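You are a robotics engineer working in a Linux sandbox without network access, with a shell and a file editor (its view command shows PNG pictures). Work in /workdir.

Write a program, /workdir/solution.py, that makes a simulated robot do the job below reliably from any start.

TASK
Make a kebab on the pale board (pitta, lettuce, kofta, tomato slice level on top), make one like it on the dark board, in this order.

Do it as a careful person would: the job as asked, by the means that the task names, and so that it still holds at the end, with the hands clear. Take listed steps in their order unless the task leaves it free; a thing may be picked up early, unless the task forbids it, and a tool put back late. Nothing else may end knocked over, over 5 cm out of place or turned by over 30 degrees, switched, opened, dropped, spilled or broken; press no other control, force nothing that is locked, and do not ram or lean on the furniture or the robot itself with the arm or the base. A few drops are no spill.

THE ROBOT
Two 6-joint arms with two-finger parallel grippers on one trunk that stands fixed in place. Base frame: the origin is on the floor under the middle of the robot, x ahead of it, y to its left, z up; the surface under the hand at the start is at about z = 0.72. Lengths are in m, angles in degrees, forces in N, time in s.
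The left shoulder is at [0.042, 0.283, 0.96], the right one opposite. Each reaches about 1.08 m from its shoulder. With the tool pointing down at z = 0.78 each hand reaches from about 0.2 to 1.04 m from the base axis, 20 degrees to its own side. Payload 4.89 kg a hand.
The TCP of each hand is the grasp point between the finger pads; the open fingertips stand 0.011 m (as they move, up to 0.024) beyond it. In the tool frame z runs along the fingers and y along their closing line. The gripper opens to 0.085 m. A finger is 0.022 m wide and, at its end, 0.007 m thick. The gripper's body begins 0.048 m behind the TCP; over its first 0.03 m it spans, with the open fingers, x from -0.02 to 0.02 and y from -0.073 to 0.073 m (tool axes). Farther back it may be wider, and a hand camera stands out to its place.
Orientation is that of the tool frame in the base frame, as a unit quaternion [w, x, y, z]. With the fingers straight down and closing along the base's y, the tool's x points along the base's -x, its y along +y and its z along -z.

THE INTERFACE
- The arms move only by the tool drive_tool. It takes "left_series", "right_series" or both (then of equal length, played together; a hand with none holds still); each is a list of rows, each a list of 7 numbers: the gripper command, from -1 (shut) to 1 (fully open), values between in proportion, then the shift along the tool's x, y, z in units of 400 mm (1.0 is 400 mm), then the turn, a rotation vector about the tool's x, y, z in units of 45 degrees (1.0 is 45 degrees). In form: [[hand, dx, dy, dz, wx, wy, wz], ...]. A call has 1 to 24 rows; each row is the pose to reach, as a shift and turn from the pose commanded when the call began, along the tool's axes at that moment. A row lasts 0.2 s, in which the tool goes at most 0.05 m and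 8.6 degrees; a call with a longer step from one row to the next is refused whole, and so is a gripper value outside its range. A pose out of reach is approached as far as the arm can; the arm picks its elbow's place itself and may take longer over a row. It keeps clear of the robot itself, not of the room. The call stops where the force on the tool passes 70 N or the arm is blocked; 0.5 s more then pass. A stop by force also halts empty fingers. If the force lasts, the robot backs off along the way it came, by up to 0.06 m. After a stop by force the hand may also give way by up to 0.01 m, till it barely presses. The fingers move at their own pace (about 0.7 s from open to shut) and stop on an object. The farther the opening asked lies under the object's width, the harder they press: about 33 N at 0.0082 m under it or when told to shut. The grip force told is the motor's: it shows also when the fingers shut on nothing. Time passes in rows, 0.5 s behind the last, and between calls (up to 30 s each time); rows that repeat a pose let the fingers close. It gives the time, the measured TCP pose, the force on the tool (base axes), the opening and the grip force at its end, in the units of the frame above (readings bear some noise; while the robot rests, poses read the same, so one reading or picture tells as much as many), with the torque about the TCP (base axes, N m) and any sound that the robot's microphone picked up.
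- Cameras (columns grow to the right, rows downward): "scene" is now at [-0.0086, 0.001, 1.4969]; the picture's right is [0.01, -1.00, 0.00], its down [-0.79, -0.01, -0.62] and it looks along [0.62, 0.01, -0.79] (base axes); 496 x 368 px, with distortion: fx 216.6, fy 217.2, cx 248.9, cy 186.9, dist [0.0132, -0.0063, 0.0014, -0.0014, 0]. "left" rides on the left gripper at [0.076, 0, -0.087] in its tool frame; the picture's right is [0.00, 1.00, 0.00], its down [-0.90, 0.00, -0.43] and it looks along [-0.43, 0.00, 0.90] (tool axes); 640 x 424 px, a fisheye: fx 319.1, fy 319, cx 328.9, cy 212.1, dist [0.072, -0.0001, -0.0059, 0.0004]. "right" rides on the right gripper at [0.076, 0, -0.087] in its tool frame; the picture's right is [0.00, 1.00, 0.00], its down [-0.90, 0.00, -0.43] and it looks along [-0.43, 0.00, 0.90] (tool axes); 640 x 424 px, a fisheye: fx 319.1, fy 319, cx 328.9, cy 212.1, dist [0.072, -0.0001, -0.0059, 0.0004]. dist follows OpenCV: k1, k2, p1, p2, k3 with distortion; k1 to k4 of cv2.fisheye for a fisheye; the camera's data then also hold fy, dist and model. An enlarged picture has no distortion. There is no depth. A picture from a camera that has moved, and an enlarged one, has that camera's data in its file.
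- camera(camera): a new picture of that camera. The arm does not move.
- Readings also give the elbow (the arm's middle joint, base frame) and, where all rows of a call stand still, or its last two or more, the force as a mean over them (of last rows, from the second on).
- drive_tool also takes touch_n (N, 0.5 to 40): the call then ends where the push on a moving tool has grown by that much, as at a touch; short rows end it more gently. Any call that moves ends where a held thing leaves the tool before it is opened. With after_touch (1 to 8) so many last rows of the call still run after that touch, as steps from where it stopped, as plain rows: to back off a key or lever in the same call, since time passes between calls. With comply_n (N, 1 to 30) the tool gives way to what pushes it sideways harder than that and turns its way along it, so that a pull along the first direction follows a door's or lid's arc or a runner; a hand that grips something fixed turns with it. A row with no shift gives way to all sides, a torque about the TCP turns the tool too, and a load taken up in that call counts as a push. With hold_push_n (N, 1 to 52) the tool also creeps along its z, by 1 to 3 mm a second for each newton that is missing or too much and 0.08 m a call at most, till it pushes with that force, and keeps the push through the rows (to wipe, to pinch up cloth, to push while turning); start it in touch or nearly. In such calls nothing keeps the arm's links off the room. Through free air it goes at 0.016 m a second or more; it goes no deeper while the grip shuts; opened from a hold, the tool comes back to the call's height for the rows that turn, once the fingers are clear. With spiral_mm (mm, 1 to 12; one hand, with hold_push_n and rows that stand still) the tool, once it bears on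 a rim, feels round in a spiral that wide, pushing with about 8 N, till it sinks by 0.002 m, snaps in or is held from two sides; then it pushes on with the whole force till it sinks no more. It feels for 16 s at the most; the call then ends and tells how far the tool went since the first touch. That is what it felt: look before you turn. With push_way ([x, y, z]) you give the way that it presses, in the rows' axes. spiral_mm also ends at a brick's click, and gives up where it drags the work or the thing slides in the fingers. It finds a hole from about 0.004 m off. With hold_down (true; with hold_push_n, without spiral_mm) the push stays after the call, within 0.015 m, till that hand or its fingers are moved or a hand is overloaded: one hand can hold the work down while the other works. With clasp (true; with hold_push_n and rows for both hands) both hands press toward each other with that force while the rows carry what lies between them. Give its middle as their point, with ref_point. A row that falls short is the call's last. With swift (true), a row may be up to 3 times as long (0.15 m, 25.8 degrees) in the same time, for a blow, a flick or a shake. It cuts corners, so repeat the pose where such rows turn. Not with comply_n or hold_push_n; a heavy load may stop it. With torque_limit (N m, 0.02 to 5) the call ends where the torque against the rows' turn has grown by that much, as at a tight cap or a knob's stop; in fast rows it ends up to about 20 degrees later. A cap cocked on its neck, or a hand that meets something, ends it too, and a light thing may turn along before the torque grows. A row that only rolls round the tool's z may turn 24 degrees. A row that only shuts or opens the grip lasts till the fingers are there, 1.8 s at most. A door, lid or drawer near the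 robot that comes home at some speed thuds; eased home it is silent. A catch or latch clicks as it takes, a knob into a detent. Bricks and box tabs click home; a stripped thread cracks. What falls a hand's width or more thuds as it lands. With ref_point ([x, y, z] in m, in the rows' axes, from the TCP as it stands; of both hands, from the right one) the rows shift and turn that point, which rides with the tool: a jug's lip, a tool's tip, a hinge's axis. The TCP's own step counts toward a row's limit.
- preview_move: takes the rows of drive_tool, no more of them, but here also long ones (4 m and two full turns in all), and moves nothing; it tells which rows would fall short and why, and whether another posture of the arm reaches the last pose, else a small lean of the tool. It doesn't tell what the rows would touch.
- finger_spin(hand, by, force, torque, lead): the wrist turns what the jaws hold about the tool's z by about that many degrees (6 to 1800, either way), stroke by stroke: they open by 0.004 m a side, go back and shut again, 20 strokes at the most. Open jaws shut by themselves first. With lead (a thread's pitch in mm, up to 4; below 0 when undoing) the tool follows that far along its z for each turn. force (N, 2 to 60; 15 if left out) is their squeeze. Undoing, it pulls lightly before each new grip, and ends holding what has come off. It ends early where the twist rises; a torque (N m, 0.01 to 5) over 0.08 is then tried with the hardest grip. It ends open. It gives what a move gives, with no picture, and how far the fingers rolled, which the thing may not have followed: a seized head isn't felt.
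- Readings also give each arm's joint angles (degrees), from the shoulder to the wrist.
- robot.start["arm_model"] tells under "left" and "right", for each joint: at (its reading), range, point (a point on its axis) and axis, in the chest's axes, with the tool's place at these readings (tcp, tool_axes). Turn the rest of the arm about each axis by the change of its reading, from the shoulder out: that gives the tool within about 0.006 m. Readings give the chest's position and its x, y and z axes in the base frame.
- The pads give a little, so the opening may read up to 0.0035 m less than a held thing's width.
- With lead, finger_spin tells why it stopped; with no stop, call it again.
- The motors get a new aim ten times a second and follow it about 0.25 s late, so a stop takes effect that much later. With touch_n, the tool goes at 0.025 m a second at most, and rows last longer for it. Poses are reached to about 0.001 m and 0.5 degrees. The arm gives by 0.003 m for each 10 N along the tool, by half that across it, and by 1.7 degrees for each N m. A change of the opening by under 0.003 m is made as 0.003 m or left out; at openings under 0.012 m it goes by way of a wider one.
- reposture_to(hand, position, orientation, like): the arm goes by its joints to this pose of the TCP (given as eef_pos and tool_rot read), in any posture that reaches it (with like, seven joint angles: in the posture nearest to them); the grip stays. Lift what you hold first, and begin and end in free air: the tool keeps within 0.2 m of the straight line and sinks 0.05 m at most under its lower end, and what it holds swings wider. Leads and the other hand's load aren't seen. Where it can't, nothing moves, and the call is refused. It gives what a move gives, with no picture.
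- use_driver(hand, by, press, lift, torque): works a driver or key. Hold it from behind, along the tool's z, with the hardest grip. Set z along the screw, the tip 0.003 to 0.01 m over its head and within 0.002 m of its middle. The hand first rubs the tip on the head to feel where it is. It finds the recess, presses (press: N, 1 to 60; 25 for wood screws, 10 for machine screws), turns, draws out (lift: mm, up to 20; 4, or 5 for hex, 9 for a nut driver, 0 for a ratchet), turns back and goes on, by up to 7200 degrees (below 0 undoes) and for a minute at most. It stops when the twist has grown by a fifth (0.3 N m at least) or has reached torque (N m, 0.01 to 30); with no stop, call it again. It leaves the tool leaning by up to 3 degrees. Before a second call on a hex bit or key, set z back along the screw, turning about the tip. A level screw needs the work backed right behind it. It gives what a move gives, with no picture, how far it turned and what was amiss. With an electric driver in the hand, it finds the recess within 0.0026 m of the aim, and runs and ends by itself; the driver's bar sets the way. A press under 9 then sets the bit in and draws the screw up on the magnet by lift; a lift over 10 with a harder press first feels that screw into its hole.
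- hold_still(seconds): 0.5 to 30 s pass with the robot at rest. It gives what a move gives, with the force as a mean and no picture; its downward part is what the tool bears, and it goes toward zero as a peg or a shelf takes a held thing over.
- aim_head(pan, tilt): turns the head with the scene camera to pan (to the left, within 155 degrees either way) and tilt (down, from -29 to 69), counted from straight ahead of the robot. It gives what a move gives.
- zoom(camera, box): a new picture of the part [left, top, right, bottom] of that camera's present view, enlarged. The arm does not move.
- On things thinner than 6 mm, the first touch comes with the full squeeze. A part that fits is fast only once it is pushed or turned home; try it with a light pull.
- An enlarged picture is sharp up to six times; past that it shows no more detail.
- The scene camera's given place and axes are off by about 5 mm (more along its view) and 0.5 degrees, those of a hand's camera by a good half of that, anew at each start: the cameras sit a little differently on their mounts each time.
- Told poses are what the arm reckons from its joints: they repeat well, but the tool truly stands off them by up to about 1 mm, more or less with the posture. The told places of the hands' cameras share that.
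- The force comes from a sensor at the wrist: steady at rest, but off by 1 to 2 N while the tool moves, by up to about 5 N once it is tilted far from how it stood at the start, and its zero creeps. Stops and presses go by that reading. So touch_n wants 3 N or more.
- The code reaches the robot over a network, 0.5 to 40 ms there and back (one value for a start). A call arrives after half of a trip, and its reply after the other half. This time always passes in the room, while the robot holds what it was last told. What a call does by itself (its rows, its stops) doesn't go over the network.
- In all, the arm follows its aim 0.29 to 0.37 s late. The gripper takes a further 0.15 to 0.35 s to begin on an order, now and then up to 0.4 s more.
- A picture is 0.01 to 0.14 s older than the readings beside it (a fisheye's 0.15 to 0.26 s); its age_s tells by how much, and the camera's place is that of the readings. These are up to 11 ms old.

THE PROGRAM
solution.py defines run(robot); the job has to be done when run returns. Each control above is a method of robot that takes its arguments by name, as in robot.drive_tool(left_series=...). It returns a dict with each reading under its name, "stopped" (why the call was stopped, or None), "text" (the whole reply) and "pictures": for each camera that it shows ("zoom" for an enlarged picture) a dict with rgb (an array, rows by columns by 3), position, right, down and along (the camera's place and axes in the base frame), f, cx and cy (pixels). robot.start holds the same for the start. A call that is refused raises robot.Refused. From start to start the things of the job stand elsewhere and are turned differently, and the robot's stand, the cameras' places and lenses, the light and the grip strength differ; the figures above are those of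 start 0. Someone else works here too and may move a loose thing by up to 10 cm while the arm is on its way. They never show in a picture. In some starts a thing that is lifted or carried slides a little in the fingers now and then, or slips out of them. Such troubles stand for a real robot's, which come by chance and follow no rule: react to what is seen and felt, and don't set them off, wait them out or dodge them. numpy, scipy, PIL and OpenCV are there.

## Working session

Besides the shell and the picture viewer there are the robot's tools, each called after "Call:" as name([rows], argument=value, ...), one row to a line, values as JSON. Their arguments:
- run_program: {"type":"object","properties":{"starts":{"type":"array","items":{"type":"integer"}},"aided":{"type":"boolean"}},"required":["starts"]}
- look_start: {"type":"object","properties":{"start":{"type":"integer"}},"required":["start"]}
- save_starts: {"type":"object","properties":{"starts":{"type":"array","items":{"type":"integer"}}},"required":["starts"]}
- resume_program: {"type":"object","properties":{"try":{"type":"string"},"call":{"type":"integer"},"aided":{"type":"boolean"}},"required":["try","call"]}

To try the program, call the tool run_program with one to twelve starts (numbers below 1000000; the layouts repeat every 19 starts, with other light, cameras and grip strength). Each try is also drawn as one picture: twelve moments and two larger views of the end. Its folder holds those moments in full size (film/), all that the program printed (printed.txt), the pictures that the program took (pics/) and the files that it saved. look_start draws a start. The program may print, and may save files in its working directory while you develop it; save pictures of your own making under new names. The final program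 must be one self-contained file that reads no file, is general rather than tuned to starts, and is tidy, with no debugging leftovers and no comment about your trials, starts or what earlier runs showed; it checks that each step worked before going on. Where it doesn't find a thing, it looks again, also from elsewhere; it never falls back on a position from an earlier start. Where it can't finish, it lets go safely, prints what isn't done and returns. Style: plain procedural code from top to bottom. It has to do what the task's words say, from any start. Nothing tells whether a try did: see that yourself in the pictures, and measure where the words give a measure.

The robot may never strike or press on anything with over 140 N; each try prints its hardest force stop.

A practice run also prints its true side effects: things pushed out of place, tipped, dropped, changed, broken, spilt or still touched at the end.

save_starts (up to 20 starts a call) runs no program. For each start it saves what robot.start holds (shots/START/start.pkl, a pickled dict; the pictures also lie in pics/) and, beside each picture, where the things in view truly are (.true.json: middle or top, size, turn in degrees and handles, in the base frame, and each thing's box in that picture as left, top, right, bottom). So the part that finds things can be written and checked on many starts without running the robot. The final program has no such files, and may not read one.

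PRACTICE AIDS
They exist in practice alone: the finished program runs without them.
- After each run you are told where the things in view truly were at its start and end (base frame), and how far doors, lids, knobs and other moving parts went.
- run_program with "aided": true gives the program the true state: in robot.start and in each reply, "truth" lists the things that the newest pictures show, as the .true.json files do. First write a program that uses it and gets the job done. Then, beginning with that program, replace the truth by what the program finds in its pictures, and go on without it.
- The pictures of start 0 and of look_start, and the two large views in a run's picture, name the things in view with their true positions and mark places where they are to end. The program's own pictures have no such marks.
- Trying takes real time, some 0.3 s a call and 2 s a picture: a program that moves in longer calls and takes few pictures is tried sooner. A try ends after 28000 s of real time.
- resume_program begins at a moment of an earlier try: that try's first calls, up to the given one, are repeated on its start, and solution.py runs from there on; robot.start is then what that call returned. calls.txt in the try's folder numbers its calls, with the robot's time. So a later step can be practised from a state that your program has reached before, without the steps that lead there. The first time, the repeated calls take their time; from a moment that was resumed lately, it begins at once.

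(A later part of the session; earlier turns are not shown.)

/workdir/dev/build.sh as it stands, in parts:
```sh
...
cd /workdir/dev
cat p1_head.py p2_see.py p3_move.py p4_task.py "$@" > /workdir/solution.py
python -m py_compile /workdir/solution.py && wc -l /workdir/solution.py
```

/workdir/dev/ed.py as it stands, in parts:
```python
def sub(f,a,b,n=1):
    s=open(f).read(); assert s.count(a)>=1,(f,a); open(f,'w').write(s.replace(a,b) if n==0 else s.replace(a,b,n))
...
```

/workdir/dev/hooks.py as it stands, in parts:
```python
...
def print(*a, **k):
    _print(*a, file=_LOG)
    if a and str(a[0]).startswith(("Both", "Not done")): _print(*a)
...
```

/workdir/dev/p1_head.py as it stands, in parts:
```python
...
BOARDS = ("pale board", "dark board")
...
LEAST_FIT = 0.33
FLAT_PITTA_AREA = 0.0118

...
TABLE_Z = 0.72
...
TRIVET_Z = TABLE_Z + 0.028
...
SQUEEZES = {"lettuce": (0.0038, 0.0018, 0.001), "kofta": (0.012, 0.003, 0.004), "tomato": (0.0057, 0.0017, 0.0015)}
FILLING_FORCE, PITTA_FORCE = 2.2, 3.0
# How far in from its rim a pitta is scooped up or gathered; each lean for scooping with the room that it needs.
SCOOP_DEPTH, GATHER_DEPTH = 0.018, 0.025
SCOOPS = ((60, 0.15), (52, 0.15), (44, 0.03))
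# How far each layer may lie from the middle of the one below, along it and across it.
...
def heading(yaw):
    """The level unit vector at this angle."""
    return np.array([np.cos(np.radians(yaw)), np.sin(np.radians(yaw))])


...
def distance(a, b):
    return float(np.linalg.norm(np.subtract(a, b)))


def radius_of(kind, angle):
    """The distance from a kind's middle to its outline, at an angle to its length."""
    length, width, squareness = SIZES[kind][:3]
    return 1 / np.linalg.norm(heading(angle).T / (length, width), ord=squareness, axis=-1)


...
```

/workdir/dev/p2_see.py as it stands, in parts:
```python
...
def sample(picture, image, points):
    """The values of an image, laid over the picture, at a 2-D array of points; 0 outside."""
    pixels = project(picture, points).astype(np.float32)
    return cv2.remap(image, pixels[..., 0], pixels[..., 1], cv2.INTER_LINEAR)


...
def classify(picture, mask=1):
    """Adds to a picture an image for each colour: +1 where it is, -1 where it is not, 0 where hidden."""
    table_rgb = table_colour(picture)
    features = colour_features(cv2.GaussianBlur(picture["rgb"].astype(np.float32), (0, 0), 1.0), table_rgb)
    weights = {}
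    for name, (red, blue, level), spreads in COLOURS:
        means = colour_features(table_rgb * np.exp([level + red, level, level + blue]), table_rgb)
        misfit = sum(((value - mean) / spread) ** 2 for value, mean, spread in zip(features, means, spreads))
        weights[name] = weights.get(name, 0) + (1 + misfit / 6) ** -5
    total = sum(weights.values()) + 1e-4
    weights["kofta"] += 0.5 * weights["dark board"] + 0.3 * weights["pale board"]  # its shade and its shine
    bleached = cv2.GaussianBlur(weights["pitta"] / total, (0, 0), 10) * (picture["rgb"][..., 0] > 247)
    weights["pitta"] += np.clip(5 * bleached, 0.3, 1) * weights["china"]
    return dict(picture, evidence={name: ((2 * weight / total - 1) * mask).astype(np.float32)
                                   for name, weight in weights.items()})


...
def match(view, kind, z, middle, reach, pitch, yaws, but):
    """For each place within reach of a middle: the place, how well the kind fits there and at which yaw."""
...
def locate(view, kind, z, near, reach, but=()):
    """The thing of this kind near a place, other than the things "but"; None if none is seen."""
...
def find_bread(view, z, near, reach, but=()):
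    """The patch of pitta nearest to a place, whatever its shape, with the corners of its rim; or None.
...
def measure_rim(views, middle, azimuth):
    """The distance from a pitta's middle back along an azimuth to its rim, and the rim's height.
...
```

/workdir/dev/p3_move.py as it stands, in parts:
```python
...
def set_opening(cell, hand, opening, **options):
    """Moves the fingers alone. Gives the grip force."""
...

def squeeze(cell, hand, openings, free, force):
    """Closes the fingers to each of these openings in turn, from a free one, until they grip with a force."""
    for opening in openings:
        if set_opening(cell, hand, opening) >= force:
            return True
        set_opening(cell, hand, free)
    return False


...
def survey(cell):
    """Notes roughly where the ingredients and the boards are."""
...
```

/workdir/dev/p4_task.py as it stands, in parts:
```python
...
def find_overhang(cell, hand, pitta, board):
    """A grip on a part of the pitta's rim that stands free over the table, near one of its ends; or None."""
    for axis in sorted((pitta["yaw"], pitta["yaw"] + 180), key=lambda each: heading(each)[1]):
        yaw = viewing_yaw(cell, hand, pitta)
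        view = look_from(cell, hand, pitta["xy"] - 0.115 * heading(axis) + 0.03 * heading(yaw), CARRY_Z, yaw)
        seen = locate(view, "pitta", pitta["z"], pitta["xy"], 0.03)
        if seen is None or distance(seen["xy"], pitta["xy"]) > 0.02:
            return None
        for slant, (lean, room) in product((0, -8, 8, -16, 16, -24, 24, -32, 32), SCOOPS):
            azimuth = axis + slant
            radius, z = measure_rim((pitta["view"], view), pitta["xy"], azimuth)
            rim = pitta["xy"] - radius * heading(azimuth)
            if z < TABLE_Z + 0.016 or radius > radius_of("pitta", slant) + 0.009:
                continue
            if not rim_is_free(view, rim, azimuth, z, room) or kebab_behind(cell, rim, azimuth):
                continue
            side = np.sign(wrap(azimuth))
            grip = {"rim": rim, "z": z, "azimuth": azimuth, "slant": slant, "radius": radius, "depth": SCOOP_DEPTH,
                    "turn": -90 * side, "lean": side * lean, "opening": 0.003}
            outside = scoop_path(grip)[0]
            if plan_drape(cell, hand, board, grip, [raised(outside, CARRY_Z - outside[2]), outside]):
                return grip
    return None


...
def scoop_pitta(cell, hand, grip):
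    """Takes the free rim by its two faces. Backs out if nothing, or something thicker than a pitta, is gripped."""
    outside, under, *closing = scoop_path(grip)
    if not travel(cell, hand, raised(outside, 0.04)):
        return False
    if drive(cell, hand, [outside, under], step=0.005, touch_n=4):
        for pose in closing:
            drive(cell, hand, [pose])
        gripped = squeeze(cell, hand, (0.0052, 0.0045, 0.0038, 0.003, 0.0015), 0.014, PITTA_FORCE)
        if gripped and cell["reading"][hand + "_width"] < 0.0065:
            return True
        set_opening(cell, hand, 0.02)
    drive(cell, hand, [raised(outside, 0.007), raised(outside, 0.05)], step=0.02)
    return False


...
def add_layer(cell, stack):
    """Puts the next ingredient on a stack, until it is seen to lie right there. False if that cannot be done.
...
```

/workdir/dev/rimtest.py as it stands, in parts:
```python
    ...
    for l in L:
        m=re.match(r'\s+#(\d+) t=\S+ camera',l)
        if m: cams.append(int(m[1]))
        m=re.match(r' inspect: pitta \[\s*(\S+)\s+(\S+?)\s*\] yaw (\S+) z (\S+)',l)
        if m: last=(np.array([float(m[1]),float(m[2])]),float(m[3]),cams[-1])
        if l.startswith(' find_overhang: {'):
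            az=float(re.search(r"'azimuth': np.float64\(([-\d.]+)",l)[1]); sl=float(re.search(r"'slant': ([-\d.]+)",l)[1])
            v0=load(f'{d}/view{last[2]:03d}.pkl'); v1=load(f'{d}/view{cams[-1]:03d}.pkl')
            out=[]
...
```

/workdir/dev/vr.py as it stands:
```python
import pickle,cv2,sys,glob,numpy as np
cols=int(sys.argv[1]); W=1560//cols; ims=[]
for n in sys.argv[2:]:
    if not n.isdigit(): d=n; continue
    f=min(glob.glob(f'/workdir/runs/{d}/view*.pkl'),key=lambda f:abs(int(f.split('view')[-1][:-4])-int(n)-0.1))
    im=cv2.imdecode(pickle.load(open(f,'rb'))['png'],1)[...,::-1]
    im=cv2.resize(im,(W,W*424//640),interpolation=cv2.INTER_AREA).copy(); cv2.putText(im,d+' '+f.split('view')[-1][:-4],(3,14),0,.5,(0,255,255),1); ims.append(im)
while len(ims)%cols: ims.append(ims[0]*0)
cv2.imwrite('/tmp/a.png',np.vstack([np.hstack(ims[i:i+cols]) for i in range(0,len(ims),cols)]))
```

```bash
cd /workdir/runs; for d in $(ls | tail -2); do echo $d; grep "##\|hold_push\|touch_n" $d/log.txt | sed 's/np.float64//g' | cut -c1-120; done; cd ../dev; python vr.py 2 $(ls ../runs | tail -2 | head -1) 999 $(ls ../runs | tail -1) 999
```

```text
074_start61
## pull ([0.585, 0.202, 0.771], 0.843) [0.0, 0.8, -1.7] ((0.6333333333333333), (0.04938271604938271))
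## snap ([0.589, 0.202, 0.769], 0.844) [-0.5, 0.8, -1.3] ((1.0), (0.10864197530864197))
  #13 t=80.0 l rows 11 p [0.5139, 0.1946, 0.767] F [-0.8, 1.4, 0.2] w 0.0216 gf 0.2 {'touch_n': 6} STOP stopped in row 8
  #14 t=82.0 l rows 7 p [0.5181, 0.2237, 0.7628] F [-3.3, -1.0, 4.3] w 0.0224 gf 0.0 {'hold_push_n': 8, 'push_way': [-0.
## wipe 0 ([0.589, 0.203, 0.768], 0.842) [-0.2, 1.2, -1.1] ((1.0), (0.08271604938271605))
  #19 t=88.2 l rows 11 p [0.5195, 0.225, 0.7668] F [-0.8, 0.6, 0.8] w 0.0216 gf 0.0 {'touch_n': 6} STOP stopped in row 7
  #20 t=90.2 l rows 7 p [0.515, 0.1962, 0.7631] F [-2.1, 5.3, 3.5] w 0.0224 gf 0.2 {'hold_push_n': 8, 'push_way': [-0.00
## wipe 1 ([0.589, 0.202, 0.768], 0.842) [0.3, 1.2, -1.6] ((1.0), (0.08395061728395062))
  #25 t=96.3 l rows 11 p [0.5149, 0.1942, 0.7672] F [-0.6, 1.9, 0.3] w 0.022 gf 0.0 {'touch_n': 6} STOP stopped in row 7
  #26 t=98.3 l rows 7 p [0.5187, 0.2233, 0.7626] F [-2.5, -1.1, 4.3] w 0.0224 gf 0.1 {'hold_push_n': 8, 'push_way': [0.0
## wipe 2 ([0.589, 0.203, 0.768], 0.842) [0.0, 0.6, -1.4] ((1.0), (0.07366255144032922))
  #31 t=104.3 l rows 11 p [0.5197, 0.2249, 0.767] F [-0.3, 1.4, 0.3] w 0.022 gf 0.0 {'touch_n': 6} STOP stopped in row 7
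  #32 t=106.3 l rows 7 p [0.5145, 0.1959, 0.7625] F [-2.1, 4.8, 4.7] w 0.0229 gf 0.0 {'hold_push_n': 8, 'push_way': [0.0
## wipe 3 ([0.589, 0.202, 0.768], 0.843) [0.1, 0.5, -1.7] ((0.9), (0.07037037037037037))
075_start69
## pull ([0.609, 0.077, 0.766], 0.844) [-1.4, -0.5, 0.0] ((0.0), (0.0))
## snap ([0.609, 0.077, 0.764], 0.835) [-1.0, -0.6, 0.4] ((0.0), (0.0))
  #13 t=79.1 l rows 11 p [0.672, 0.0991, 0.7653] F [0.3, 0.0, 3.5] w 0.0223 gf 0.1 {'touch_n': 6} STOP stopped in row 11
  #14 t=80.9 l rows 6 p [0.6751, 0.0691, 0.7622] F [0.1, 1.2, 4.6] w 0.0232 gf 0.1 {'hold_push_n': 8, 'push_way': [0.002
## wipe 0 ([0.608, 0.077, 0.764], 0.831) [-1.1, -0.6, 0.2] ((0.0), (0.0))
  #19 t=88.2 l rows 11 p [0.6745, 0.0687, 0.7636] F [0.0, -0.7, 3.1] w 0.0223 gf 0.0 {'touch_n': 6} STOP stopped in row 
  #20 t=90.0 l rows 6 p [0.6709, 0.0991, 0.7599] F [0.5, -2.3, 3.5] w 0.0232 gf 0.2 {'hold_push_n': 8, 'push_way': [-0.0
## wipe 1 ([0.596, 0.08, 0.742], 0.755) [0.3, -0.4, 1.0] ((0.0), (0.0))
```

View /tmp/a.png

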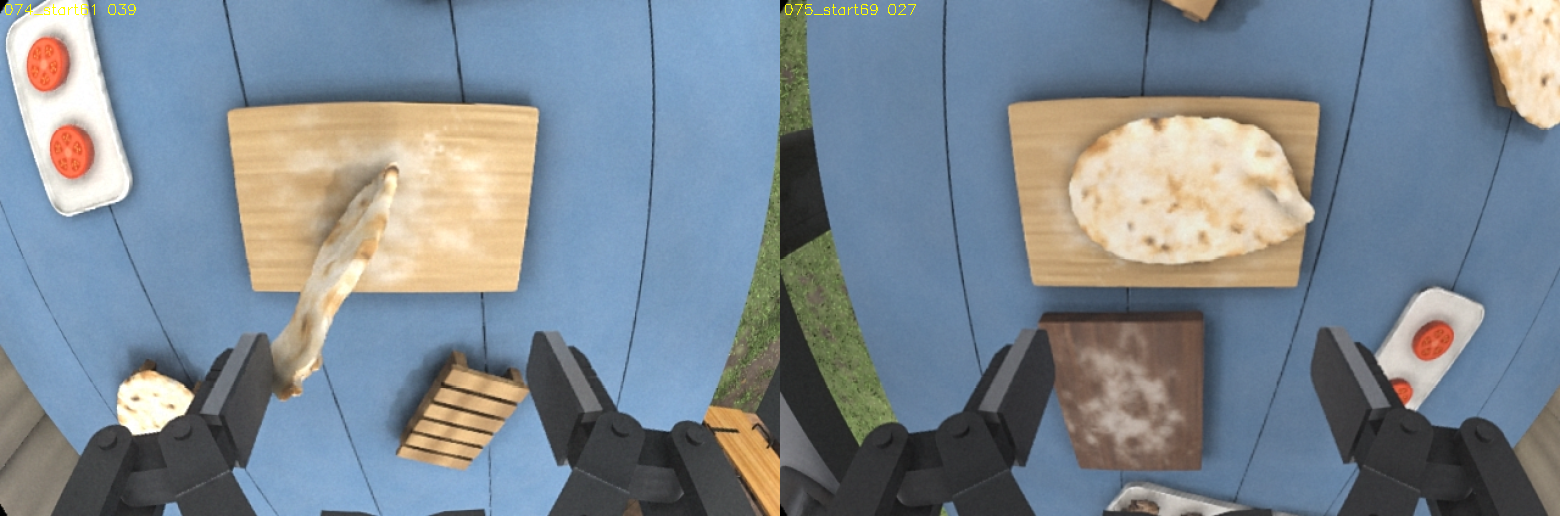

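```bash
cd /workdir/dev; cat > t1.py <<'EOF'
import re,glob,pickle,sys,os,numpy as np,cv2
exec(open('p1_head.py').read()+open('p2_see.py').read())
LEAST_FIT=0.1
def load(f):
    d=pickle.load(open(f,'rb')); p=dict(d['picture']); p['rgb']=cv2.imdecode(d['png'],1)
    m=1 if d['mask'] is None else np.unpackbits(d['mask'])[:p['rgb'].shape[0]*p['rgb'].shape[1]].reshape(p['rgb'].shape[:2])
    return classify(p,m)
for r,n,near in (('067_start69',84,(.57,.07)),('067_start69',90,(.57,.07)),('067_start69',98,(.57,.07)),('067_start69',138,(.57,.07)),('067_start69',180,(.57,.07)),('075_start69',27,(.59,.07)),('066_start61',92,(.61,.19)),('066_start61',128,(.61,.19))):
    f=min(glob.glob(f'/workdir/runs/{r}/view*.pkl'),key=lambda f:abs(int(f.split('view')[-1][:-4])-n-0.1))
    view=load(f); b=find_bread(view,0.74,np.array(near),0.1); t=locate(view,'pitta',0.738,np.array(near),0.05)
    bd=locate(view,'pale board',0.72,np.array(near),0.05)
    print(r,n,b and (b['xy'].round(3),round(b['area'],4),round(b['yaw'])),t and (t['xy'].round(3),t['yaw'],round(t['fit'],2)),'board',bd and (bd['xy'].round(3),round(bd['fit'],2)))
EOF
python t1.py; ./rg.sh 067_start60 112 176 80 | grep -v "^ #[0-9]* [lr] x[0-9] \|preview"
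```

```text
067_start69 84 (array([0.562, 0.074]), np.float64(0.0112), 172) (array([0.576, 0.081]), np.float64(10.0), 0.49) board (array([0.571, 0.073]), 0.69)
067_start69 90 (array([0.564, 0.075]), np.float64(0.0115), 173) (array([0.576, 0.082]), np.float64(10.0), 0.49) board (array([0.568, 0.073]), 0.72)
067_start69 98 (array([0.569, 0.079]), np.float64(0.0095), 170) (array([0.581, 0.082]), np.float64(27.0), 0.29) board (array([0.572, 0.072]), 0.7)
067_start69 138 (array([0.534, 0.071]), np.float64(0.0085), 146) (array([0.559, 0.072]), np.float64(-2.0), 0.38) board (array([0.57 , 0.071]), 0.72)
067_start69 180 (array([0.53, 0.07]), np.float64(0.009), 166) (array([0.561, 0.074]), np.float64(3.0), 0.33) board (array([0.57, 0.07]), 0.72)
075_start69 27 (array([0.587, 0.076]), np.float64(0.0136), -171) (array([0.59 , 0.076]), np.float64(7.0), 0.57) board (array([0.57 , 0.071]), 0.68)
066_start61 92 (array([0.629, 0.205]), np.float64(0.013), 175) (array([0.623, 0.201]), np.float64(2.0), 0.56) board (array([0.618, 0.194]), 0.66)
066_start61 128 (array([0.634, 0.206]), np.float64(0.0052), 155) (array([0.619, 0.182]), np.float64(160.0), 0.31) board (array([0.614, 0.194]), 0.81)
 measure_rim: ((0.1245), (0.71))
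 measure_rim: ((0.1245), (0.71))
 measure_rim: ((0.1245), (0.71))
 measure_rim: ((0.1245), (0.71))
 measure_rim: ((0.1245), (0.71))
 measure_rim: ((0.1245), (0.71))
 measure_rim: ((0.1245), (0.71))
 measure_rim: ((0.1245), (0.71))
 measure_rim: ((0.1245), (0.71))
 measure_rim: ((0.1245), (0.71))
 measure_rim: ((0.1245), (0.71))
 measure_rim: ((0.1245), (0.71))
 measure_rim: ((0.1245), (0.71))
 measure_rim: ((0.1245), (0.71))
 measure_rim: ((0.1245), (0.71))
 measure_rim: ((0.1245), (0.71))
 measure_rim: ((0.1245), (0.71))
 measure_rim: ((0.1245), (0.71))
 measure_rim: ((0.1245), (0.71))
 measure_rim: ((0.1245), (0.71))
 measure_rim: ((0.1245), (0.71))
 measure_rim: ((0.1245), (0.71))
 measure_rim: ((0.1245), (0.71))
 measure_rim: ((0.1245), (0.71))
 measure_rim: ((0.0655), (0.769))
 find_overhang: {rim: ([0.5796, 0.1522]), z: (0.769), azimuth: (114.0), slant: 32, radius: (0.0655), depth: 0.018, turn: (-90.0), lean: (60.0), opening: 0.003}
 #115 l x11 p [0.5875, 0.1361, 0.8247] w 0.0465 gf 0.0 
 #116 l x14 p [0.5772, 0.1597, 0.7841] w 0.0465 gf 0.0 
 #128 l x13 p [0.5362, 0.2508, 0.979] w 0.0 gf 32.0 
 #130 l x15 p [0.5384, -0.2477, 0.9798] w 0.0 gf 32.0 
 follow_stack: True dark board [ 0.535 -0.253] yaw 5 z 0.7200 fit 0.77 | err [-1. -4.] tz 0.729 yaw 5.0
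 #134 l x18 p [0.4811, -0.2944, 0.7635] w 0.0 gf 32.3 
 hold_down: 0
 leave_pitta: None
 spot: None
 #155 l x11 p [0.5457, -0.2442, 0.98] w 0.0 gf 32.3 
 bread_on_fingers: False
 spot: None
 spot: None
 inspect: None
 #162 l x19 p [0.4502, 0.5602, 1.0104] w 0.0848 gf 0.1 
 spot: pitta [0.546 0.215] yaw 74 z 0.7480 fit 0.60 | err [-3. 1.] tz 0.744
 search: pitta [0.546 0.215] yaw 74 z 0.7480 fit 0.60 | err [-3. 1.] tz 0.744
 spot: pitta [0.551 0.215] yaw 81 z 0.7480 fit 0.74 | err [2. 1.] tz 0.744
```

```bash
cd /workdir/dev; cat > rimtest2.py <<'EOF'
import re,glob,pickle,sys,os,numpy as np,cv2
exec(open('p1_head.py').read()+open('p2_see.py').read())
def load(f):
    d=pickle.load(open(f,'rb')); p=dict(d['picture']); p['rgb']=cv2.imdecode(d['png'],1)
    m=1 if d['mask'] is None else np.unpackbits(d['mask'])[:p['rgb'].shape[0]*p['rgb'].shape[1]].reshape(p['rgb'].shape[:2])
    return classify(p,m)
for d in sys.argv[1:]:
  for d in sorted(glob.glob('/workdir/runs/'+d)):
    L=open(d+'/log.txt').read().split('\n'); last=None
    for l in L:
        m=re.match(r'\s+#(\d+) t=\S+ camera',l)
        if m:
            cam=int(m[1])
            if last and distance(last[0],(0.55,0.214))<0.02 and last[3]:
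              try:
                v0=load(f'{d}/view{last[2]:03d}.pkl'); v1=load(f'{d}/view{cam:03d}.pkl'); out=[]
                axis=min((last[1],last[1]+180),key=lambda e:heading(e)[1])
                for slant in (16,20,24,28,32,40):
                    a=axis+slant; r,z=measure_rim((v0,v1),last[0],a); rim=last[0]-r*heading(a)
                    def strip(name,near,far,half=0.013):
                        o,c=np.meshgrid(np.linspace(near,far,25),np.linspace(-half,half,13))
                        return sample(v1,v1['evidence'][name],np.dstack([rim-o[...,None]*heading(a)+c[...,None]*heading(a+90),np.full_like(o,z)]))
                    w,b,t=strip('table',.006,.15),strip('table',.003,.02,.02),strip('trivet',-.008,.004)
                    out.append(f"{a:.0f}:{(r-radius_of('pitta',slant))*1000:.0f}/{z:.3f}/{np.sum(w<0)/max(1,np.sum(w>0)):.2f}/{np.sum(b<0)/max(1,np.sum(b>0)):.2f}/{np.mean(t>0):.2f}")
                print(d[14:],cam,' '.join(out))
              except FileNotFoundError: pass
              last=None
        m=re.match(r' inspect: pitta \[\s*(\S+)\s+(\S+?)\s*\] yaw (\S+) z (\S+)',l)
        if m: last=(np.array([float(m[1]),float(m[2])]),float(m[3]),cam,True)
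        if l.startswith(' find_overhang: {') and '0.5' in l[:45]: print('    ',re.sub(r'np.float64|array|\'','',l)[:130])
EOF
python rimtest2.py '066_start60' '067_start60' '067_start79' '0[45]*_start22' '0[45]*_start3'; python vr.py 2 067_start79 109 111; grep -n "camera" ../runs/067_start79/log.txt | sed -n 19,24p
```

```text
066_start60 103 278:0/0.749/0.04/0.53/0.01 282:0/0.750/0.01/0.31/0.00 286:1/0.748/0.00/0.09/0.00 290:1/0.747/0.00/0.00/0.00 294:2/0.744/0.00/0.00/0.00 302:1/0.738/0.00/0.00/0.00
      find_overhang: {rim: ([0.5658, 0.3151]), z: (0.745), azimuth: (262.0), slant: 0, radius: (0.10050000000000006), depth: 0.018, tur
066_start60 127 268:0/0.721/0.00/0.00/0.00 272:0/0.721/0.00/0.00/0.00 276:0/0.722/0.00/0.00/0.00 280:1/0.719/0.00/0.03/0.00 284:0/0.721/0.00/0.05/0.00 292:1/0.714/0.00/0.09/0.00
066_start60 142 266:-14/0.770/0.00/0.00/0.00 270:-12/0.770/0.00/0.00/0.00 274:-10/0.769/0.00/0.00/0.00 278:-8/0.769/0.00/0.00/0.00 282:-7/0.770/0.00/0.00/0.00 290:-5/0.770/0.00/0.00/0.00
067_start60 111 278:2/0.735/0.03/0.50/0.00 282:2/0.734/0.00/0.24/0.00 286:2/0.735/0.00/0.05/0.00 290:2/0.731/0.00/0.01/0.00 294:3/0.729/0.00/0.00/0.00 302:2/0.715/0.00/0.00/0.00
      find_overhang: {rim: ([0.5796, 0.1522]), z: (0.769), azimuth: (114.0), slant: 32, radius: (0.06550000000000003), depth: 0.018, tu
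067_start60 168 277:1/0.744/0.04/0.58/0.00 281:1/0.744/0.01/0.27/0.00 285:1/0.742/0.00/0.06/0.00 289:1/0.741/0.00/0.00/0.00 293:2/0.739/0.00/0.00/0.00 301:2/0.737/0.00/0.03/0.00
      find_overhang: {rim: ([0.5307, 0.2908]), z: (0.742), azimuth: (285.0), slant: 24, radius: (0.07850000000000004), depth: 0.018, tu
067_start79 115 277:1/0.749/0.04/0.57/0.01 281:1/0.747/0.01/0.30/0.00 285:2/0.748/0.00/0.11/0.00 289:2/0.746/0.00/0.01/0.00 293:2/0.743/0.00/0.00/0.00 301:1/0.740/0.00/0.04/0.00
      find_overhang: {rim: ([0.5286, 0.2913]), z: (0.748), azimuth: (285.0), slant: 24, radius: (0.07900000000000004), depth: 0.018, tu
042_start22 81 277:3/0.738/0.04/0.59/0.02 281:3/0.735/0.01/0.29/0.01 285:3/0.734/0.00/0.09/0.00 289:3/0.733/0.00/0.01/0.00 293:3/0.730/0.00/0.01/0.00 301:3/0.714/0.00/0.00/0.00
      find_overhang: {rim: ([0.5413, 0.2972]), z: (0.738), azimuth: (277.0), slant: 16, radius: (0.08400000000000005), depth: 0.018, tu
042_start22 91 277:1/0.750/0.04/0.47/0.05 281:2/0.749/0.01/0.26/0.00 285:2/0.747/0.00/0.09/0.00 289:2/0.746/0.00/0.00/0.00 293:3/0.745/0.00/0.00/0.00 301:2/0.739/0.00/0.01/0.00
      find_overhang: {rim: ([0.5661, 0.3137]), z: (0.746), azimuth: (261.0), slant: 0, radius: (0.10000000000000006), depth: 0.018, tur
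042_start22 130 280:-0/0.745/0.02/0.26/0.03 284:0/0.744/0.00/0.11/0.00 288:0/0.743/0.00/0.00/0.00 292:0/0.741/0.00/0.00/0.00 296:2/0.739/0.00/0.00/0.00 304:1/0.732/0.00/0.00/0.00
      find_overhang: {rim: ([0.5365, 0.2807]), z: (0.745), azimuth: (280.0), slant: 16, radius: (0.08100000000000004), depth: 0.018, tu
202:  #98 t=None camera {'camera': 'right'}
212:  #104 t=None camera {'camera': 'right'}
224:  #110 t=None camera {'camera': 'right'}
232:  #113 t=None camera {'camera': 'left'}
237:  #115 t=None camera {'camera': 'left'}
278:  #131 t=None camera {'camera': 'left'}
```

```bash
cd /workdir/dev; python - <<'EOF'
from ed import *
sub('p1_head.py','FLAT_PITTA_AREA = 0.0118','FLAT_PITTA_AREA = 0.0105')
sub('p1_head.py','FILLING_FORCE, PITTA_FORCE = 2.2, 3.0\n','''FILLING_FORCE, PITTA_FORCE = 2.2, 3.0
# The openings that pinch a pitta's rim lightly, and the force over which the dough is apt to stick to a pad.
PINCHES, STICKING_FORCE = (0.00285, 0.0029, 0.0044, 0.0028), 13
''')
sub('p3_move.py','''def squeeze(cell, hand, openings, free, force):
    """Closes the fingers to each of these openings in turn, from a free one, until they grip with a force."""
    for opening in openings:
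        if set_opening(cell, hand, opening) >= force:
''','''def squeeze(cell, hand, openings, free, least, most=np.inf):
    """Closes the fingers to each of these openings in turn, from a free one, until the grip force is in a range."""
    for opening in openings:
        if least <= set_opening(cell, hand, opening) <= most:
''')
sub('p4_task.py','''            if z < TABLE_Z + 0.016 or radius > radius_of("pitta", slant) + 0.009:
''','''            if not TABLE_Z + 0.011 < z < TRIVET_Z + 0.012 or abs(radius - radius_of("pitta", slant)) > 0.009:
''')
sub('p4_task.py','''        gripped = squeeze(cell, hand, (0.0052, 0.0045, 0.0038, 0.003, 0.0015), 0.014, PITTA_FORCE)
''','''        gripped = (squeeze(cell, hand, PINCHES, 0.014, PITTA_FORCE, STICKING_FORCE)
                   or squeeze(cell, hand, [0.0022], 0.014, PITTA_FORCE))
''')
EOF
cat > e36.py <<'EOF'
def make_kebabs(cell):
    survey(cell)
    for board in BOARDS:
        if not add_layer(cell, cell["stacks"][board]): return board
EOF
./build.sh hooks.py e36.py
```

```text
1207 /workdir/solution.py
```

Call:
run_program(starts=[60,61,69,66,76,77,78,81,82,83,84,85], aided=true)

```text
start 60: the program ran to its end; ended at 176 s after 107 calls; force stops 0; side effects: none; picture: runs/076_start60/film.png
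truly, at the start (base frame, m): warm pitta middle [0.55, 0.214, 0.745]; warm pitta middle [0.746, 0.192, 0.751]; cos lettuce leaf middle [0.63, -0.489, 0.732], turned -78.0 degrees; cos lettuce leaf middle [0.727, -0.468, 0.732], turned -78.0 degrees; lamb kofta middle [0.481, -0.524, 0.734]; lamb kofta middle [0.551, -0.511, 0.733]; tomato slice middle [0.771, -0.183, 0.729]; tomato slice middle [0.746, -0.255, 0.729]; pale board middle [0.498, 0.034, 0.729], turned -98.0 degrees; dark board middle [0.536, -0.249, 0.729], turned 5.0 degrees; white fillings tray middle [0.608, -0.495, 0.726], turned -78.0 degrees; slatted trivet middle [0.585, 0.25, 0.734], turned -90.0 degrees; slatted trivet middle [0.746, 0.193, 0.734], turned -120.0 degrees; white tomato dish middle [0.759, -0.219, 0.724], turned -109.0 degrees
truly, at the end (base frame, m): warm pitta middle [0.538, -0.256, 0.741]; warm pitta middle [0.497, 0.036, 0.741]; cos lettuce leaf middle [0.63, -0.489, 0.732], turned -78.0 degrees; cos lettuce leaf middle [0.727, -0.468, 0.732], turned -78.0 degrees; lamb kofta middle [0.481, -0.524, 0.734]; lamb kofta middle [0.551, -0.511, 0.733]; tomato slice middle [0.771, -0.183, 0.729]; tomato slice middle [0.746, -0.255, 0.729]; pale board middle [0.498, 0.035, 0.729], turned -98.0 degrees; dark board middle [0.536, -0.249, 0.729], turned 5.0 degrees; white fillings tray middle [0.608, -0.495, 0.726], turned -78.0 degrees; slatted trivet middle [0.586, 0.249, 0.734], turned -90.0 degrees
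Both kebabs are made.

start 61: the program ran to its end; ended at 182 s after 307 calls; force stops 0; side effects: none; picture: runs/076_start61/film.png
truly, at the start (base frame, m): warm pitta middle [0.583, 0.417, 0.751]; warm pitta middle [0.894, 0.389, 0.751]; cos lettuce leaf middle [0.871, -0.24, 0.732], turned -106.0 degrees; cos lettuce leaf middle [0.965, -0.268, 0.732], turned -106.0 degrees; lamb kofta middle [0.722, -0.201, 0.734]; lamb kofta middle [0.79, -0.223, 0.733]; tomato slice middle [0.863, 0.1, 0.729]; tomato slice middle [0.863, 0.024, 0.729]; pale board middle [0.616, 0.194, 0.729], turned 171.0 degrees; dark board middle [0.478, -0.022, 0.729], turned 8.0 degrees; slatted trivet middle [0.582, 0.416, 0.734], turned -121.0 degrees; white fillings tray middle [0.848, -0.236, 0.726], turned -106.0 degrees; slatted trivet middle [0.894, 0.389, 0.734], turned -123.0 degrees; white tomato dish middle [0.863, 0.062, 0.724], turned -90.0 degrees
truly, at the end (base frame, m): warm pitta middle [0.613, 0.195, 0.741]; warm pitta middle [0.469, -0.019, 0.742]; cos lettuce leaf middle [0.871, -0.24, 0.732], turned -106.0 degrees; cos lettuce leaf middle [0.965, -0.268, 0.732], turned -106.0 degrees; lamb kofta middle [0.722, -0.201, 0.734]; lamb kofta middle [0.79, -0.223, 0.733]; tomato slice middle [0.863, 0.1, 0.729]; tomato slice middle [0.863, 0.024, 0.729]; pale board middle [0.616, 0.194, 0.729], turned 171.0 degrees; dark board middle [0.478, -0.022, 0.729], turned 8.0 degrees; slatted trivet middle [0.582, 0.416, 0.734], turned -121.0 degrees
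Both kebabs are made.

start 69: the program ran to its end; ended at 156 s after 96 calls; force stops 0; side effects: none; picture: runs/076_start69/film.png
truly, at the start (base frame, m): warm pitta middle [0.572, 0.267, 0.751]; warm pitta middle [0.826, 0.259, 0.751]; cos lettuce leaf middle [0.708, -0.441, 0.732], turned -110.0 degrees; cos lettuce leaf middle [0.801, -0.475, 0.732], turned -110.0 degrees; lamb kofta middle [0.563, -0.39, 0.734]; lamb kofta middle [0.629, -0.418, 0.733]; tomato slice middle [0.846, -0.039, 0.729]; tomato slice middle [0.831, -0.113, 0.729]; pale board middle [0.572, 0.072, 0.729], turned -174.0 degrees; dark board middle [0.558, -0.138, 0.729], turned -83.0 degrees; slatted trivet middle [0.571, 0.266, 0.734], turned -110.0 degrees; white fillings tray middle [0.686, -0.434, 0.726], turned -110.0 degrees; slatted trivet middle [0.826, 0.26, 0.734], turned -58.0 degrees; white tomato dish middle [0.839, -0.076, 0.724], turned -102.0 degrees
truly, at the end (base frame, m): warm pitta middle [0.571, 0.069, 0.741]; warm pitta middle [0.552, -0.135, 0.741]; cos lettuce leaf middle [0.708, -0.441, 0.732], turned -110.0 degrees; cos lettuce leaf middle [0.801, -0.475, 0.732], turned -110.0 degrees; lamb kofta middle [0.563, -0.39, 0.734]; lamb kofta middle [0.629, -0.418, 0.733]; tomato slice middle [0.846, -0.039, 0.729]; tomato slice middle [0.831, -0.113, 0.729]; pale board middle [0.572, 0.072, 0.729], turned -174.0 degrees; dark board middle [0.558, -0.138, 0.729], turned -83.0 degrees; white fillings tray middle [0.686, -0.434, 0.726], turned -110.0 degrees; slatted trivet middle [0.571, 0.266, 0.734], turned -110.0 degrees
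Both kebabs are made.

start 66: the program ran to its end; ended at 179 s after 107 calls; force stops 0; side effects: none; picture: runs/076_start66/film.png
truly, at the start (base frame, m): warm pitta middle [0.446, 0.241, 0.751]; warm pitta middle [0.7, 0.195, 0.751]; cos lettuce leaf middle [0.558, -0.493, 0.732], turned -73.0 degrees; cos lettuce leaf middle [0.653, -0.464, 0.732], turned -73.0 degrees; lamb kofta middle [0.412, -0.541, 0.734]; lamb kofta middle [0.481, -0.522, 0.733]; tomato slice middle [0.75, -0.041, 0.729]; tomato slice middle [0.744, -0.116, 0.729]; pale board middle [0.387, -0.019, 0.729], turned 98.0 degrees; dark board middle [0.566, -0.202, 0.729], turned -86.0 degrees; slatted trivet middle [0.7, 0.196, 0.734], turned -74.0 degrees; white tomato dish middle [0.747, -0.078, 0.724], turned -94.0 degrees; white fillings tray middle [0.537, -0.501, 0.726], turned -73.0 degrees; slatted trivet middle [0.446, 0.24, 0.734], turned -85.0 degrees
truly, at the end (base frame, m): warm pitta middle [0.382, -0.018, 0.741]; warm pitta middle [0.564, -0.205, 0.741]; cos lettuce leaf middle [0.558, -0.493, 0.732], turned -73.0 degrees; cos lettuce leaf middle [0.653, -0.464, 0.732], turned -73.0 degrees; lamb kofta middle [0.412, -0.541, 0.734]; lamb kofta middle [0.481, -0.522, 0.733]; tomato slice middle [0.75, -0.041, 0.729]; tomato slice middle [0.744, -0.116, 0.729]; pale board middle [0.387, -0.018, 0.729], turned 98.0 degrees; dark board middle [0.566, -0.202, 0.729], turned -86.0 degrees; white fillings tray middle [0.537, -0.501, 0.726], turned -73.0 degrees; slatted trivet middle [0.446, 0.24, 0.734], turned -85.0 degrees
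Both kebabs are made.

start 76: the program ran to its end; ended at 157 s after 93 calls; force stops 0; side effects: none; picture: runs/076_start76/film.png
truly, at the start (base frame, m): warm pitta middle [0.524, 0.403, 0.751]; warm pitta middle [0.839, 0.341, 0.751]; cos lettuce leaf middle [0.555, -0.323, 0.732], turned -89.0 degrees; cos lettuce leaf middle [0.653, -0.321, 0.732], turned -89.0 degrees; lamb kofta middle [0.401, -0.33, 0.734]; lamb kofta middle [0.473, -0.331, 0.733]; tomato slice middle [0.738, -0.039, 0.729]; tomato slice middle [0.709, -0.109, 0.729]; pale board middle [0.622, 0.167, 0.729], turned -87.0 degrees; dark board middle [0.485, -0.055, 0.729], turned 168.0 degrees; white fillings tray middle [0.531, -0.325, 0.726], turned -89.0 degrees; white tomato dish middle [0.724, -0.074, 0.724], turned -112.0 degrees; slatted trivet middle [0.839, 0.341, 0.734], turned -71.0 degrees; slatted trivet middle [0.524, 0.403, 0.734], turned -83.0 degrees
truly, at the end (base frame, m): warm pitta middle [0.619, 0.163, 0.741]; warm pitta middle [0.485, -0.064, 0.741]; cos lettuce leaf middle [0.555, -0.323, 0.732], turned -89.0 degrees; cos lettuce leaf middle [0.653, -0.321, 0.732], turned -89.0 degrees; lamb kofta middle [0.401, -0.33, 0.734]; lamb kofta middle [0.473, -0.331, 0.733]; tomato slice middle [0.738, -0.039, 0.729]; tomato slice middle [0.709, -0.109, 0.729]; pale board middle [0.622, 0.167, 0.729], turned -87.0 degrees; dark board middle [0.485, -0.055, 0.729], turned 168.0 degrees; slatted trivet middle [0.524, 0.403, 0.734], turned -83.0 degrees; white fillings tray middle [0.531, -0.325, 0.726], turned -89.0 degrees
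Both kebabs are made.

start 77: the program ran to its end; ended at 168 s after 101 calls; force stops 0; side effects: none; picture: runs/076_start77/film.png
truly, at the start (base frame, m): warm pitta middle [0.484, 0.404, 0.751]; warm pitta middle [0.777, 0.371, 0.751]; cos lettuce leaf middle [0.535, -0.346, 0.732], turned -105.0 degrees; cos lettuce leaf middle [0.631, -0.371, 0.732], turned -105.0 degrees; lamb kofta middle [0.386, -0.31, 0.734]; lamb kofta middle [0.455, -0.33, 0.733]; tomato slice middle [0.723, 0.197, 0.729]; tomato slice middle [0.736, 0.122, 0.729]; pale board middle [0.435, 0.21, 0.729], turned -25.0 degrees; dark board middle [0.461, -0.011, 0.729], turned 178.0 degrees; white fillings tray middle [0.513, -0.341, 0.726], turned -105.0 degrees; slatted trivet middle [0.484, 0.403, 0.734], turned -55.0 degrees; white tomato dish middle [0.729, 0.159, 0.724], turned -80.0 degrees; slatted trivet middle [0.777, 0.372, 0.734], turned -80.0 degrees
truly, at the end (base frame, m): warm pitta middle [0.438, 0.21, 0.741]; warm pitta middle [0.461, -0.016, 0.741]; cos lettuce leaf middle [0.535, -0.346, 0.732], turned -105.0 degrees; cos lettuce leaf middle [0.631, -0.371, 0.732], turned -105.0 degrees; lamb kofta middle [0.386, -0.31, 0.734]; lamb kofta middle [0.455, -0.33, 0.733]; tomato slice middle [0.723, 0.197, 0.729]; tomato slice middle [0.736, 0.122, 0.729]; pale board middle [0.435, 0.21, 0.729], turned -25.0 degrees; dark board middle [0.461, -0.011, 0.729], turned 178.0 degrees; slatted trivet middle [0.484, 0.403, 0.734], turned -55.0 degrees; white fillings tray middle [0.513, -0.341, 0.726], turned -105.0 degrees
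Both kebabs are made.

start 78: the program ran to its end; ended at 186 s after 115 calls; force stops 0; side effects: none; picture: runs/076_start78/film.png
truly, at the start (base frame, m): warm pitta middle [0.536, 0.471, 0.751]; warm pitta middle [0.807, 0.341, 0.751]; cos lettuce leaf middle [0.621, -0.28, 0.732], turned -89.0 degrees; cos lettuce leaf middle [0.72, -0.278, 0.732], turned -89.0 degrees; lamb kofta middle [0.468, -0.286, 0.734]; lamb kofta middle [0.539, -0.287, 0.733]; tomato slice middle [0.878, 0.063, 0.729]; tomato slice middle [0.841, -0.003, 0.729]; pale board middle [0.487, 0.238, 0.729], turned 93.0 degrees; dark board middle [0.678, -0.035, 0.729], turned -88.0 degrees; white fillings tray middle [0.598, -0.282, 0.726], turned -89.0 degrees; slatted trivet middle [0.536, 0.47, 0.734], turned -70.0 degrees; slatted trivet middle [0.808, 0.341, 0.734], turned -123.0 degrees
truly, at the end (base frame, m): warm pitta middle [0.484, 0.246, 0.741]; warm pitta middle [0.675, -0.029, 0.741]; cos lettuce leaf middle [0.621, -0.28, 0.732], turned -89.0 degrees; cos lettuce leaf middle [0.72, -0.278, 0.732], turned -89.0 degrees; lamb kofta middle [0.468, -0.286, 0.734]; lamb kofta middle [0.539, -0.287, 0.733]; tomato slice middle [0.878, 0.063, 0.729]; tomato slice middle [0.841, -0.003, 0.729]; pale board middle [0.487, 0.238, 0.729], turned 93.0 degrees; dark board middle [0.678, -0.035, 0.729], turned -88.0 degrees; slatted trivet middle [0.536, 0.47, 0.734], turned -70.0 degrees; white fillings tray middle [0.598, -0.282, 0.726], turned -89.0 degrees
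Both kebabs are made.

start 81: the program ran to its end; ended at 179 s after 109 calls; force stops 0; side effects: none; picture: runs/076_start81/film.png
truly, at the start (base frame, m): warm pitta middle [0.676, 0.364, 0.751]; warm pitta middle [0.861, 0.327, 0.751]; cos lettuce leaf middle [0.702, -0.382, 0.732], turned -89.0 degrees; cos lettuce leaf middle [0.801, -0.381, 0.732], turned -89.0 degrees; lamb kofta middle [0.549, -0.386, 0.734]; lamb kofta middle [0.62, -0.388, 0.733]; tomato slice middle [0.913, 0.127, 0.729]; tomato slice middle [0.872, 0.062, 0.729]; pale board middle [0.635, 0.163, 0.729], turned 2.0 degrees; dark board middle [0.605, -0.088, 0.729], turned -40.0 degrees; slatted trivet middle [0.676, 0.364, 0.734], turned -97.0 degrees; slatted trivet middle [0.861, 0.327, 0.734], turned -66.0 degrees; white tomato dish middle [0.893, 0.094, 0.724], turned -122.0 degrees; white fillings tray middle [0.679, -0.384, 0.726], turned -89.0 degrees
truly, at the end (base frame, m): warm pitta middle [0.637, 0.164, 0.741]; warm pitta middle [0.6, -0.088, 0.741]; cos lettuce leaf middle [0.702, -0.382, 0.732], turned -89.0 degrees; cos lettuce leaf middle [0.801, -0.381, 0.732], turned -89.0 degrees; lamb kofta middle [0.549, -0.386, 0.734]; lamb kofta middle [0.62, -0.388, 0.733]; tomato slice middle [0.913, 0.127, 0.729]; tomato slice middle [0.872, 0.062, 0.729]; pale board middle [0.635, 0.163, 0.729], turned 2.0 degrees; dark board middle [0.605, -0.088, 0.729], turned -40.0 degrees; slatted trivet middle [0.676, 0.364, 0.734], turned -97.0 degrees; white fillings tray middle [0.679, -0.384, 0.726], turned -89.0 degrees
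Both kebabs are made.

start 82: the program ran to its end; ended at 153 s after 97 calls; force stops 0; side effects: none; picture: runs/076_start82/film.png
truly, at the start (base frame, m): warm pitta middle [0.507, 0.411, 0.751]; warm pitta middle [0.786, 0.324, 0.751]; cos lettuce leaf middle [0.648, -0.342, 0.732], turned -102.0 degrees; cos lettuce leaf middle [0.745, -0.363, 0.732], turned -102.0 degrees; lamb kofta middle [0.498, -0.312, 0.734]; lamb kofta middle [0.567, -0.33, 0.733]; tomato slice middle [0.776, 0.097, 0.729]; tomato slice middle [0.768, 0.022, 0.729]; pale board middle [0.548, 0.179, 0.729], turned -107.0 degrees; dark board middle [0.589, -0.074, 0.729], turned -97.0 degrees; white fillings tray middle [0.625, -0.339, 0.726], turned -102.0 degrees; slatted trivet middle [0.507, 0.41, 0.734], turned -91.0 degrees; slatted trivet middle [0.786, 0.324, 0.734], turned -66.0 degrees; white tomato dish middle [0.772, 0.059, 0.724], turned -96.0 degrees
truly, at the end (base frame, m): warm pitta middle [0.55, 0.184, 0.743]; warm pitta middle [0.582, -0.076, 0.741]; cos lettuce leaf middle [0.648, -0.342, 0.732], turned -102.0 degrees; cos lettuce leaf middle [0.745, -0.363, 0.732], turned -102.0 degrees; lamb kofta middle [0.498, -0.312, 0.734]; lamb kofta middle [0.567, -0.33, 0.733]; tomato slice middle [0.776, 0.097, 0.729]; tomato slice middle [0.768, 0.022, 0.729]; pale board middle [0.548, 0.179, 0.729], turned -107.0 degrees; dark board middle [0.589, -0.074, 0.729], turned -97.0 degrees; slatted trivet middle [0.507, 0.41, 0.734], turned -91.0 degrees; white fillings tray middle [0.625, -0.339, 0.726], turned -102.0 degrees
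Both kebabs are made.

start 83: the program ran to its end; ended at 175 s after 109 calls; force stops 0; side effects: none; picture: runs/076_start83/film.png
truly, at the start (base frame, m): warm pitta middle [0.573, 0.475, 0.751]; warm pitta middle [0.762, 0.42, 0.751]; cos lettuce leaf middle [0.714, -0.296, 0.732], turned -92.0 degrees; cos lettuce leaf middle [0.813, -0.299, 0.732], turned -92.0 degrees; lamb kofta middle [0.56, -0.294, 0.734]; lamb kofta middle [0.632, -0.299, 0.733]; tomato slice middle [0.779, 0.096, 0.729]; tomato slice middle [0.792, 0.021, 0.729]; pale board middle [0.475, 0.214, 0.729], turned -125.0 degrees; dark board middle [0.517, -0.028, 0.729], turned 169.0 degrees; slatted trivet middle [0.573, 0.474, 0.734], turned -90.0 degrees; white fillings tray middle [0.691, -0.297, 0.726], turned -92.0 degrees; slatted trivet middle [0.762, 0.421, 0.734], turned -61.0 degrees; white tomato dish middle [0.786, 0.059, 0.724], turned -80.0 degrees
truly, at the end (base frame, m): warm pitta middle [0.478, 0.214, 0.743]; warm pitta middle [0.505, -0.032, 0.742]; cos lettuce leaf middle [0.714, -0.296, 0.732], turned -92.0 degrees; cos lettuce leaf middle [0.813, -0.299, 0.732], turned -92.0 degrees; lamb kofta middle [0.56, -0.294, 0.734]; lamb kofta middle [0.632, -0.299, 0.733]; tomato slice middle [0.779, 0.096, 0.729]; tomato slice middle [0.792, 0.021, 0.729]; pale board middle [0.475, 0.214, 0.729], turned -125.0 degrees; dark board middle [0.517, -0.028, 0.729], turned 169.0 degrees; slatted trivet middle [0.573, 0.474, 0.734], turned -90.0 degrees; slatted trivet middle [0.762, 0.421, 0.734], turned -61.0 degrees
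Both kebabs are made.

start 84: the program ran to its end; ended at 156 s after 94 calls; force stops 0; side effects: none; picture: runs/076_start84/film.png
truly, at the start (base frame, m): warm pitta middle [0.474, 0.328, 0.751]; warm pitta middle [0.748, 0.235, 0.751]; cos lettuce leaf middle [0.556, -0.409, 0.732], turned -85.0 degrees; cos lettuce leaf middle [0.654, -0.4, 0.732], turned -85.0 degrees; lamb kofta middle [0.403, -0.424, 0.734]; lamb kofta middle [0.475, -0.421, 0.733]; tomato slice middle [0.767, 0.066, 0.729]; tomato slice middle [0.732, -0.001, 0.729]; pale board middle [0.568, 0.085, 0.729], turned -95.0 degrees; dark board middle [0.452, -0.161, 0.729], turned 98.0 degrees; slatted trivet middle [0.748, 0.236, 0.734], turned -73.0 degrees; white fillings tray middle [0.533, -0.412, 0.726], turned -85.0 degrees; white tomato dish middle [0.749, 0.033, 0.724], turned -117.0 degrees
truly, at the end (base frame, m): warm pitta middle [0.566, 0.085, 0.741]; warm pitta middle [0.449, -0.159, 0.741]; cos lettuce leaf middle [0.556, -0.409, 0.732], turned -85.0 degrees; cos lettuce leaf middle [0.654, -0.4, 0.732], turned -85.0 degrees; lamb kofta middle [0.403, -0.424, 0.734]; lamb kofta middle [0.475, -0.421, 0.733]; tomato slice middle [0.767, 0.066, 0.729]; tomato slice middle [0.732, -0.001, 0.729]; pale board middle [0.568, 0.085, 0.729], turned -95.0 degrees; dark board middle [0.452, -0.161, 0.729], turned 98.0 degrees; white fillings tray middle [0.533, -0.412, 0.726], turned -85.0 degrees; slatted trivet middle [0.474, 0.327, 0.734], turned -114.0 degrees
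Both kebabs are made.

start 85: the program ran to its end; ended at 172 s after 107 calls; force stops 0; side effects: none; picture: runs/076_start85/film.png
truly, at the start (base frame, m): warm pitta middle [0.446, 0.241, 0.751]; warm pitta middle [0.7, 0.195, 0.751]; cos lettuce leaf middle [0.558, -0.493, 0.732], turned -73.0 degrees; cos lettuce leaf middle [0.653, -0.464, 0.732], turned -73.0 degrees; lamb kofta middle [0.412, -0.541, 0.734]; lamb kofta middle [0.481, -0.522, 0.733]; tomato slice middle [0.75, -0.041, 0.729]; tomato slice middle [0.744, -0.116, 0.729]; pale board middle [0.387, -0.019, 0.729], turned 98.0 degrees; dark board middle [0.566, -0.202, 0.729], turned -86.0 degrees; white fillings tray middle [0.537, -0.501, 0.726], turned -73.0 degrees; white tomato dish middle [0.747, -0.078, 0.724], turned -94.0 degrees; slatted trivet middle [0.7, 0.196, 0.734], turned -74.0 degrees; slatted trivet middle [0.446, 0.24, 0.734], turned -85.0 degrees
truly, at the end (base frame, m): warm pitta middle [0.387, -0.017, 0.743]; warm pitta middle [0.563, -0.196, 0.741]; cos lettuce leaf middle [0.558, -0.493, 0.732], turned -73.0 degrees; cos lettuce leaf middle [0.653, -0.464, 0.732], turned -73.0 degrees; lamb kofta middle [0.412, -0.541, 0.734]; lamb kofta middle [0.481, -0.522, 0.733]; tomato slice middle [0.75, -0.041, 0.729]; tomato slice middle [0.744, -0.116, 0.729]; pale board middle [0.387, -0.018, 0.729], turned 98.0 degrees; dark board middle [0.566, -0.202, 0.729], turned -86.0 degrees; white fillings tray middle [0.537, -0.501, 0.726], turned -73.0 degrees; slatted trivet middle [0.446, 0.24, 0.734], turned -85.0 degrees
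Both kebabs are made.
```

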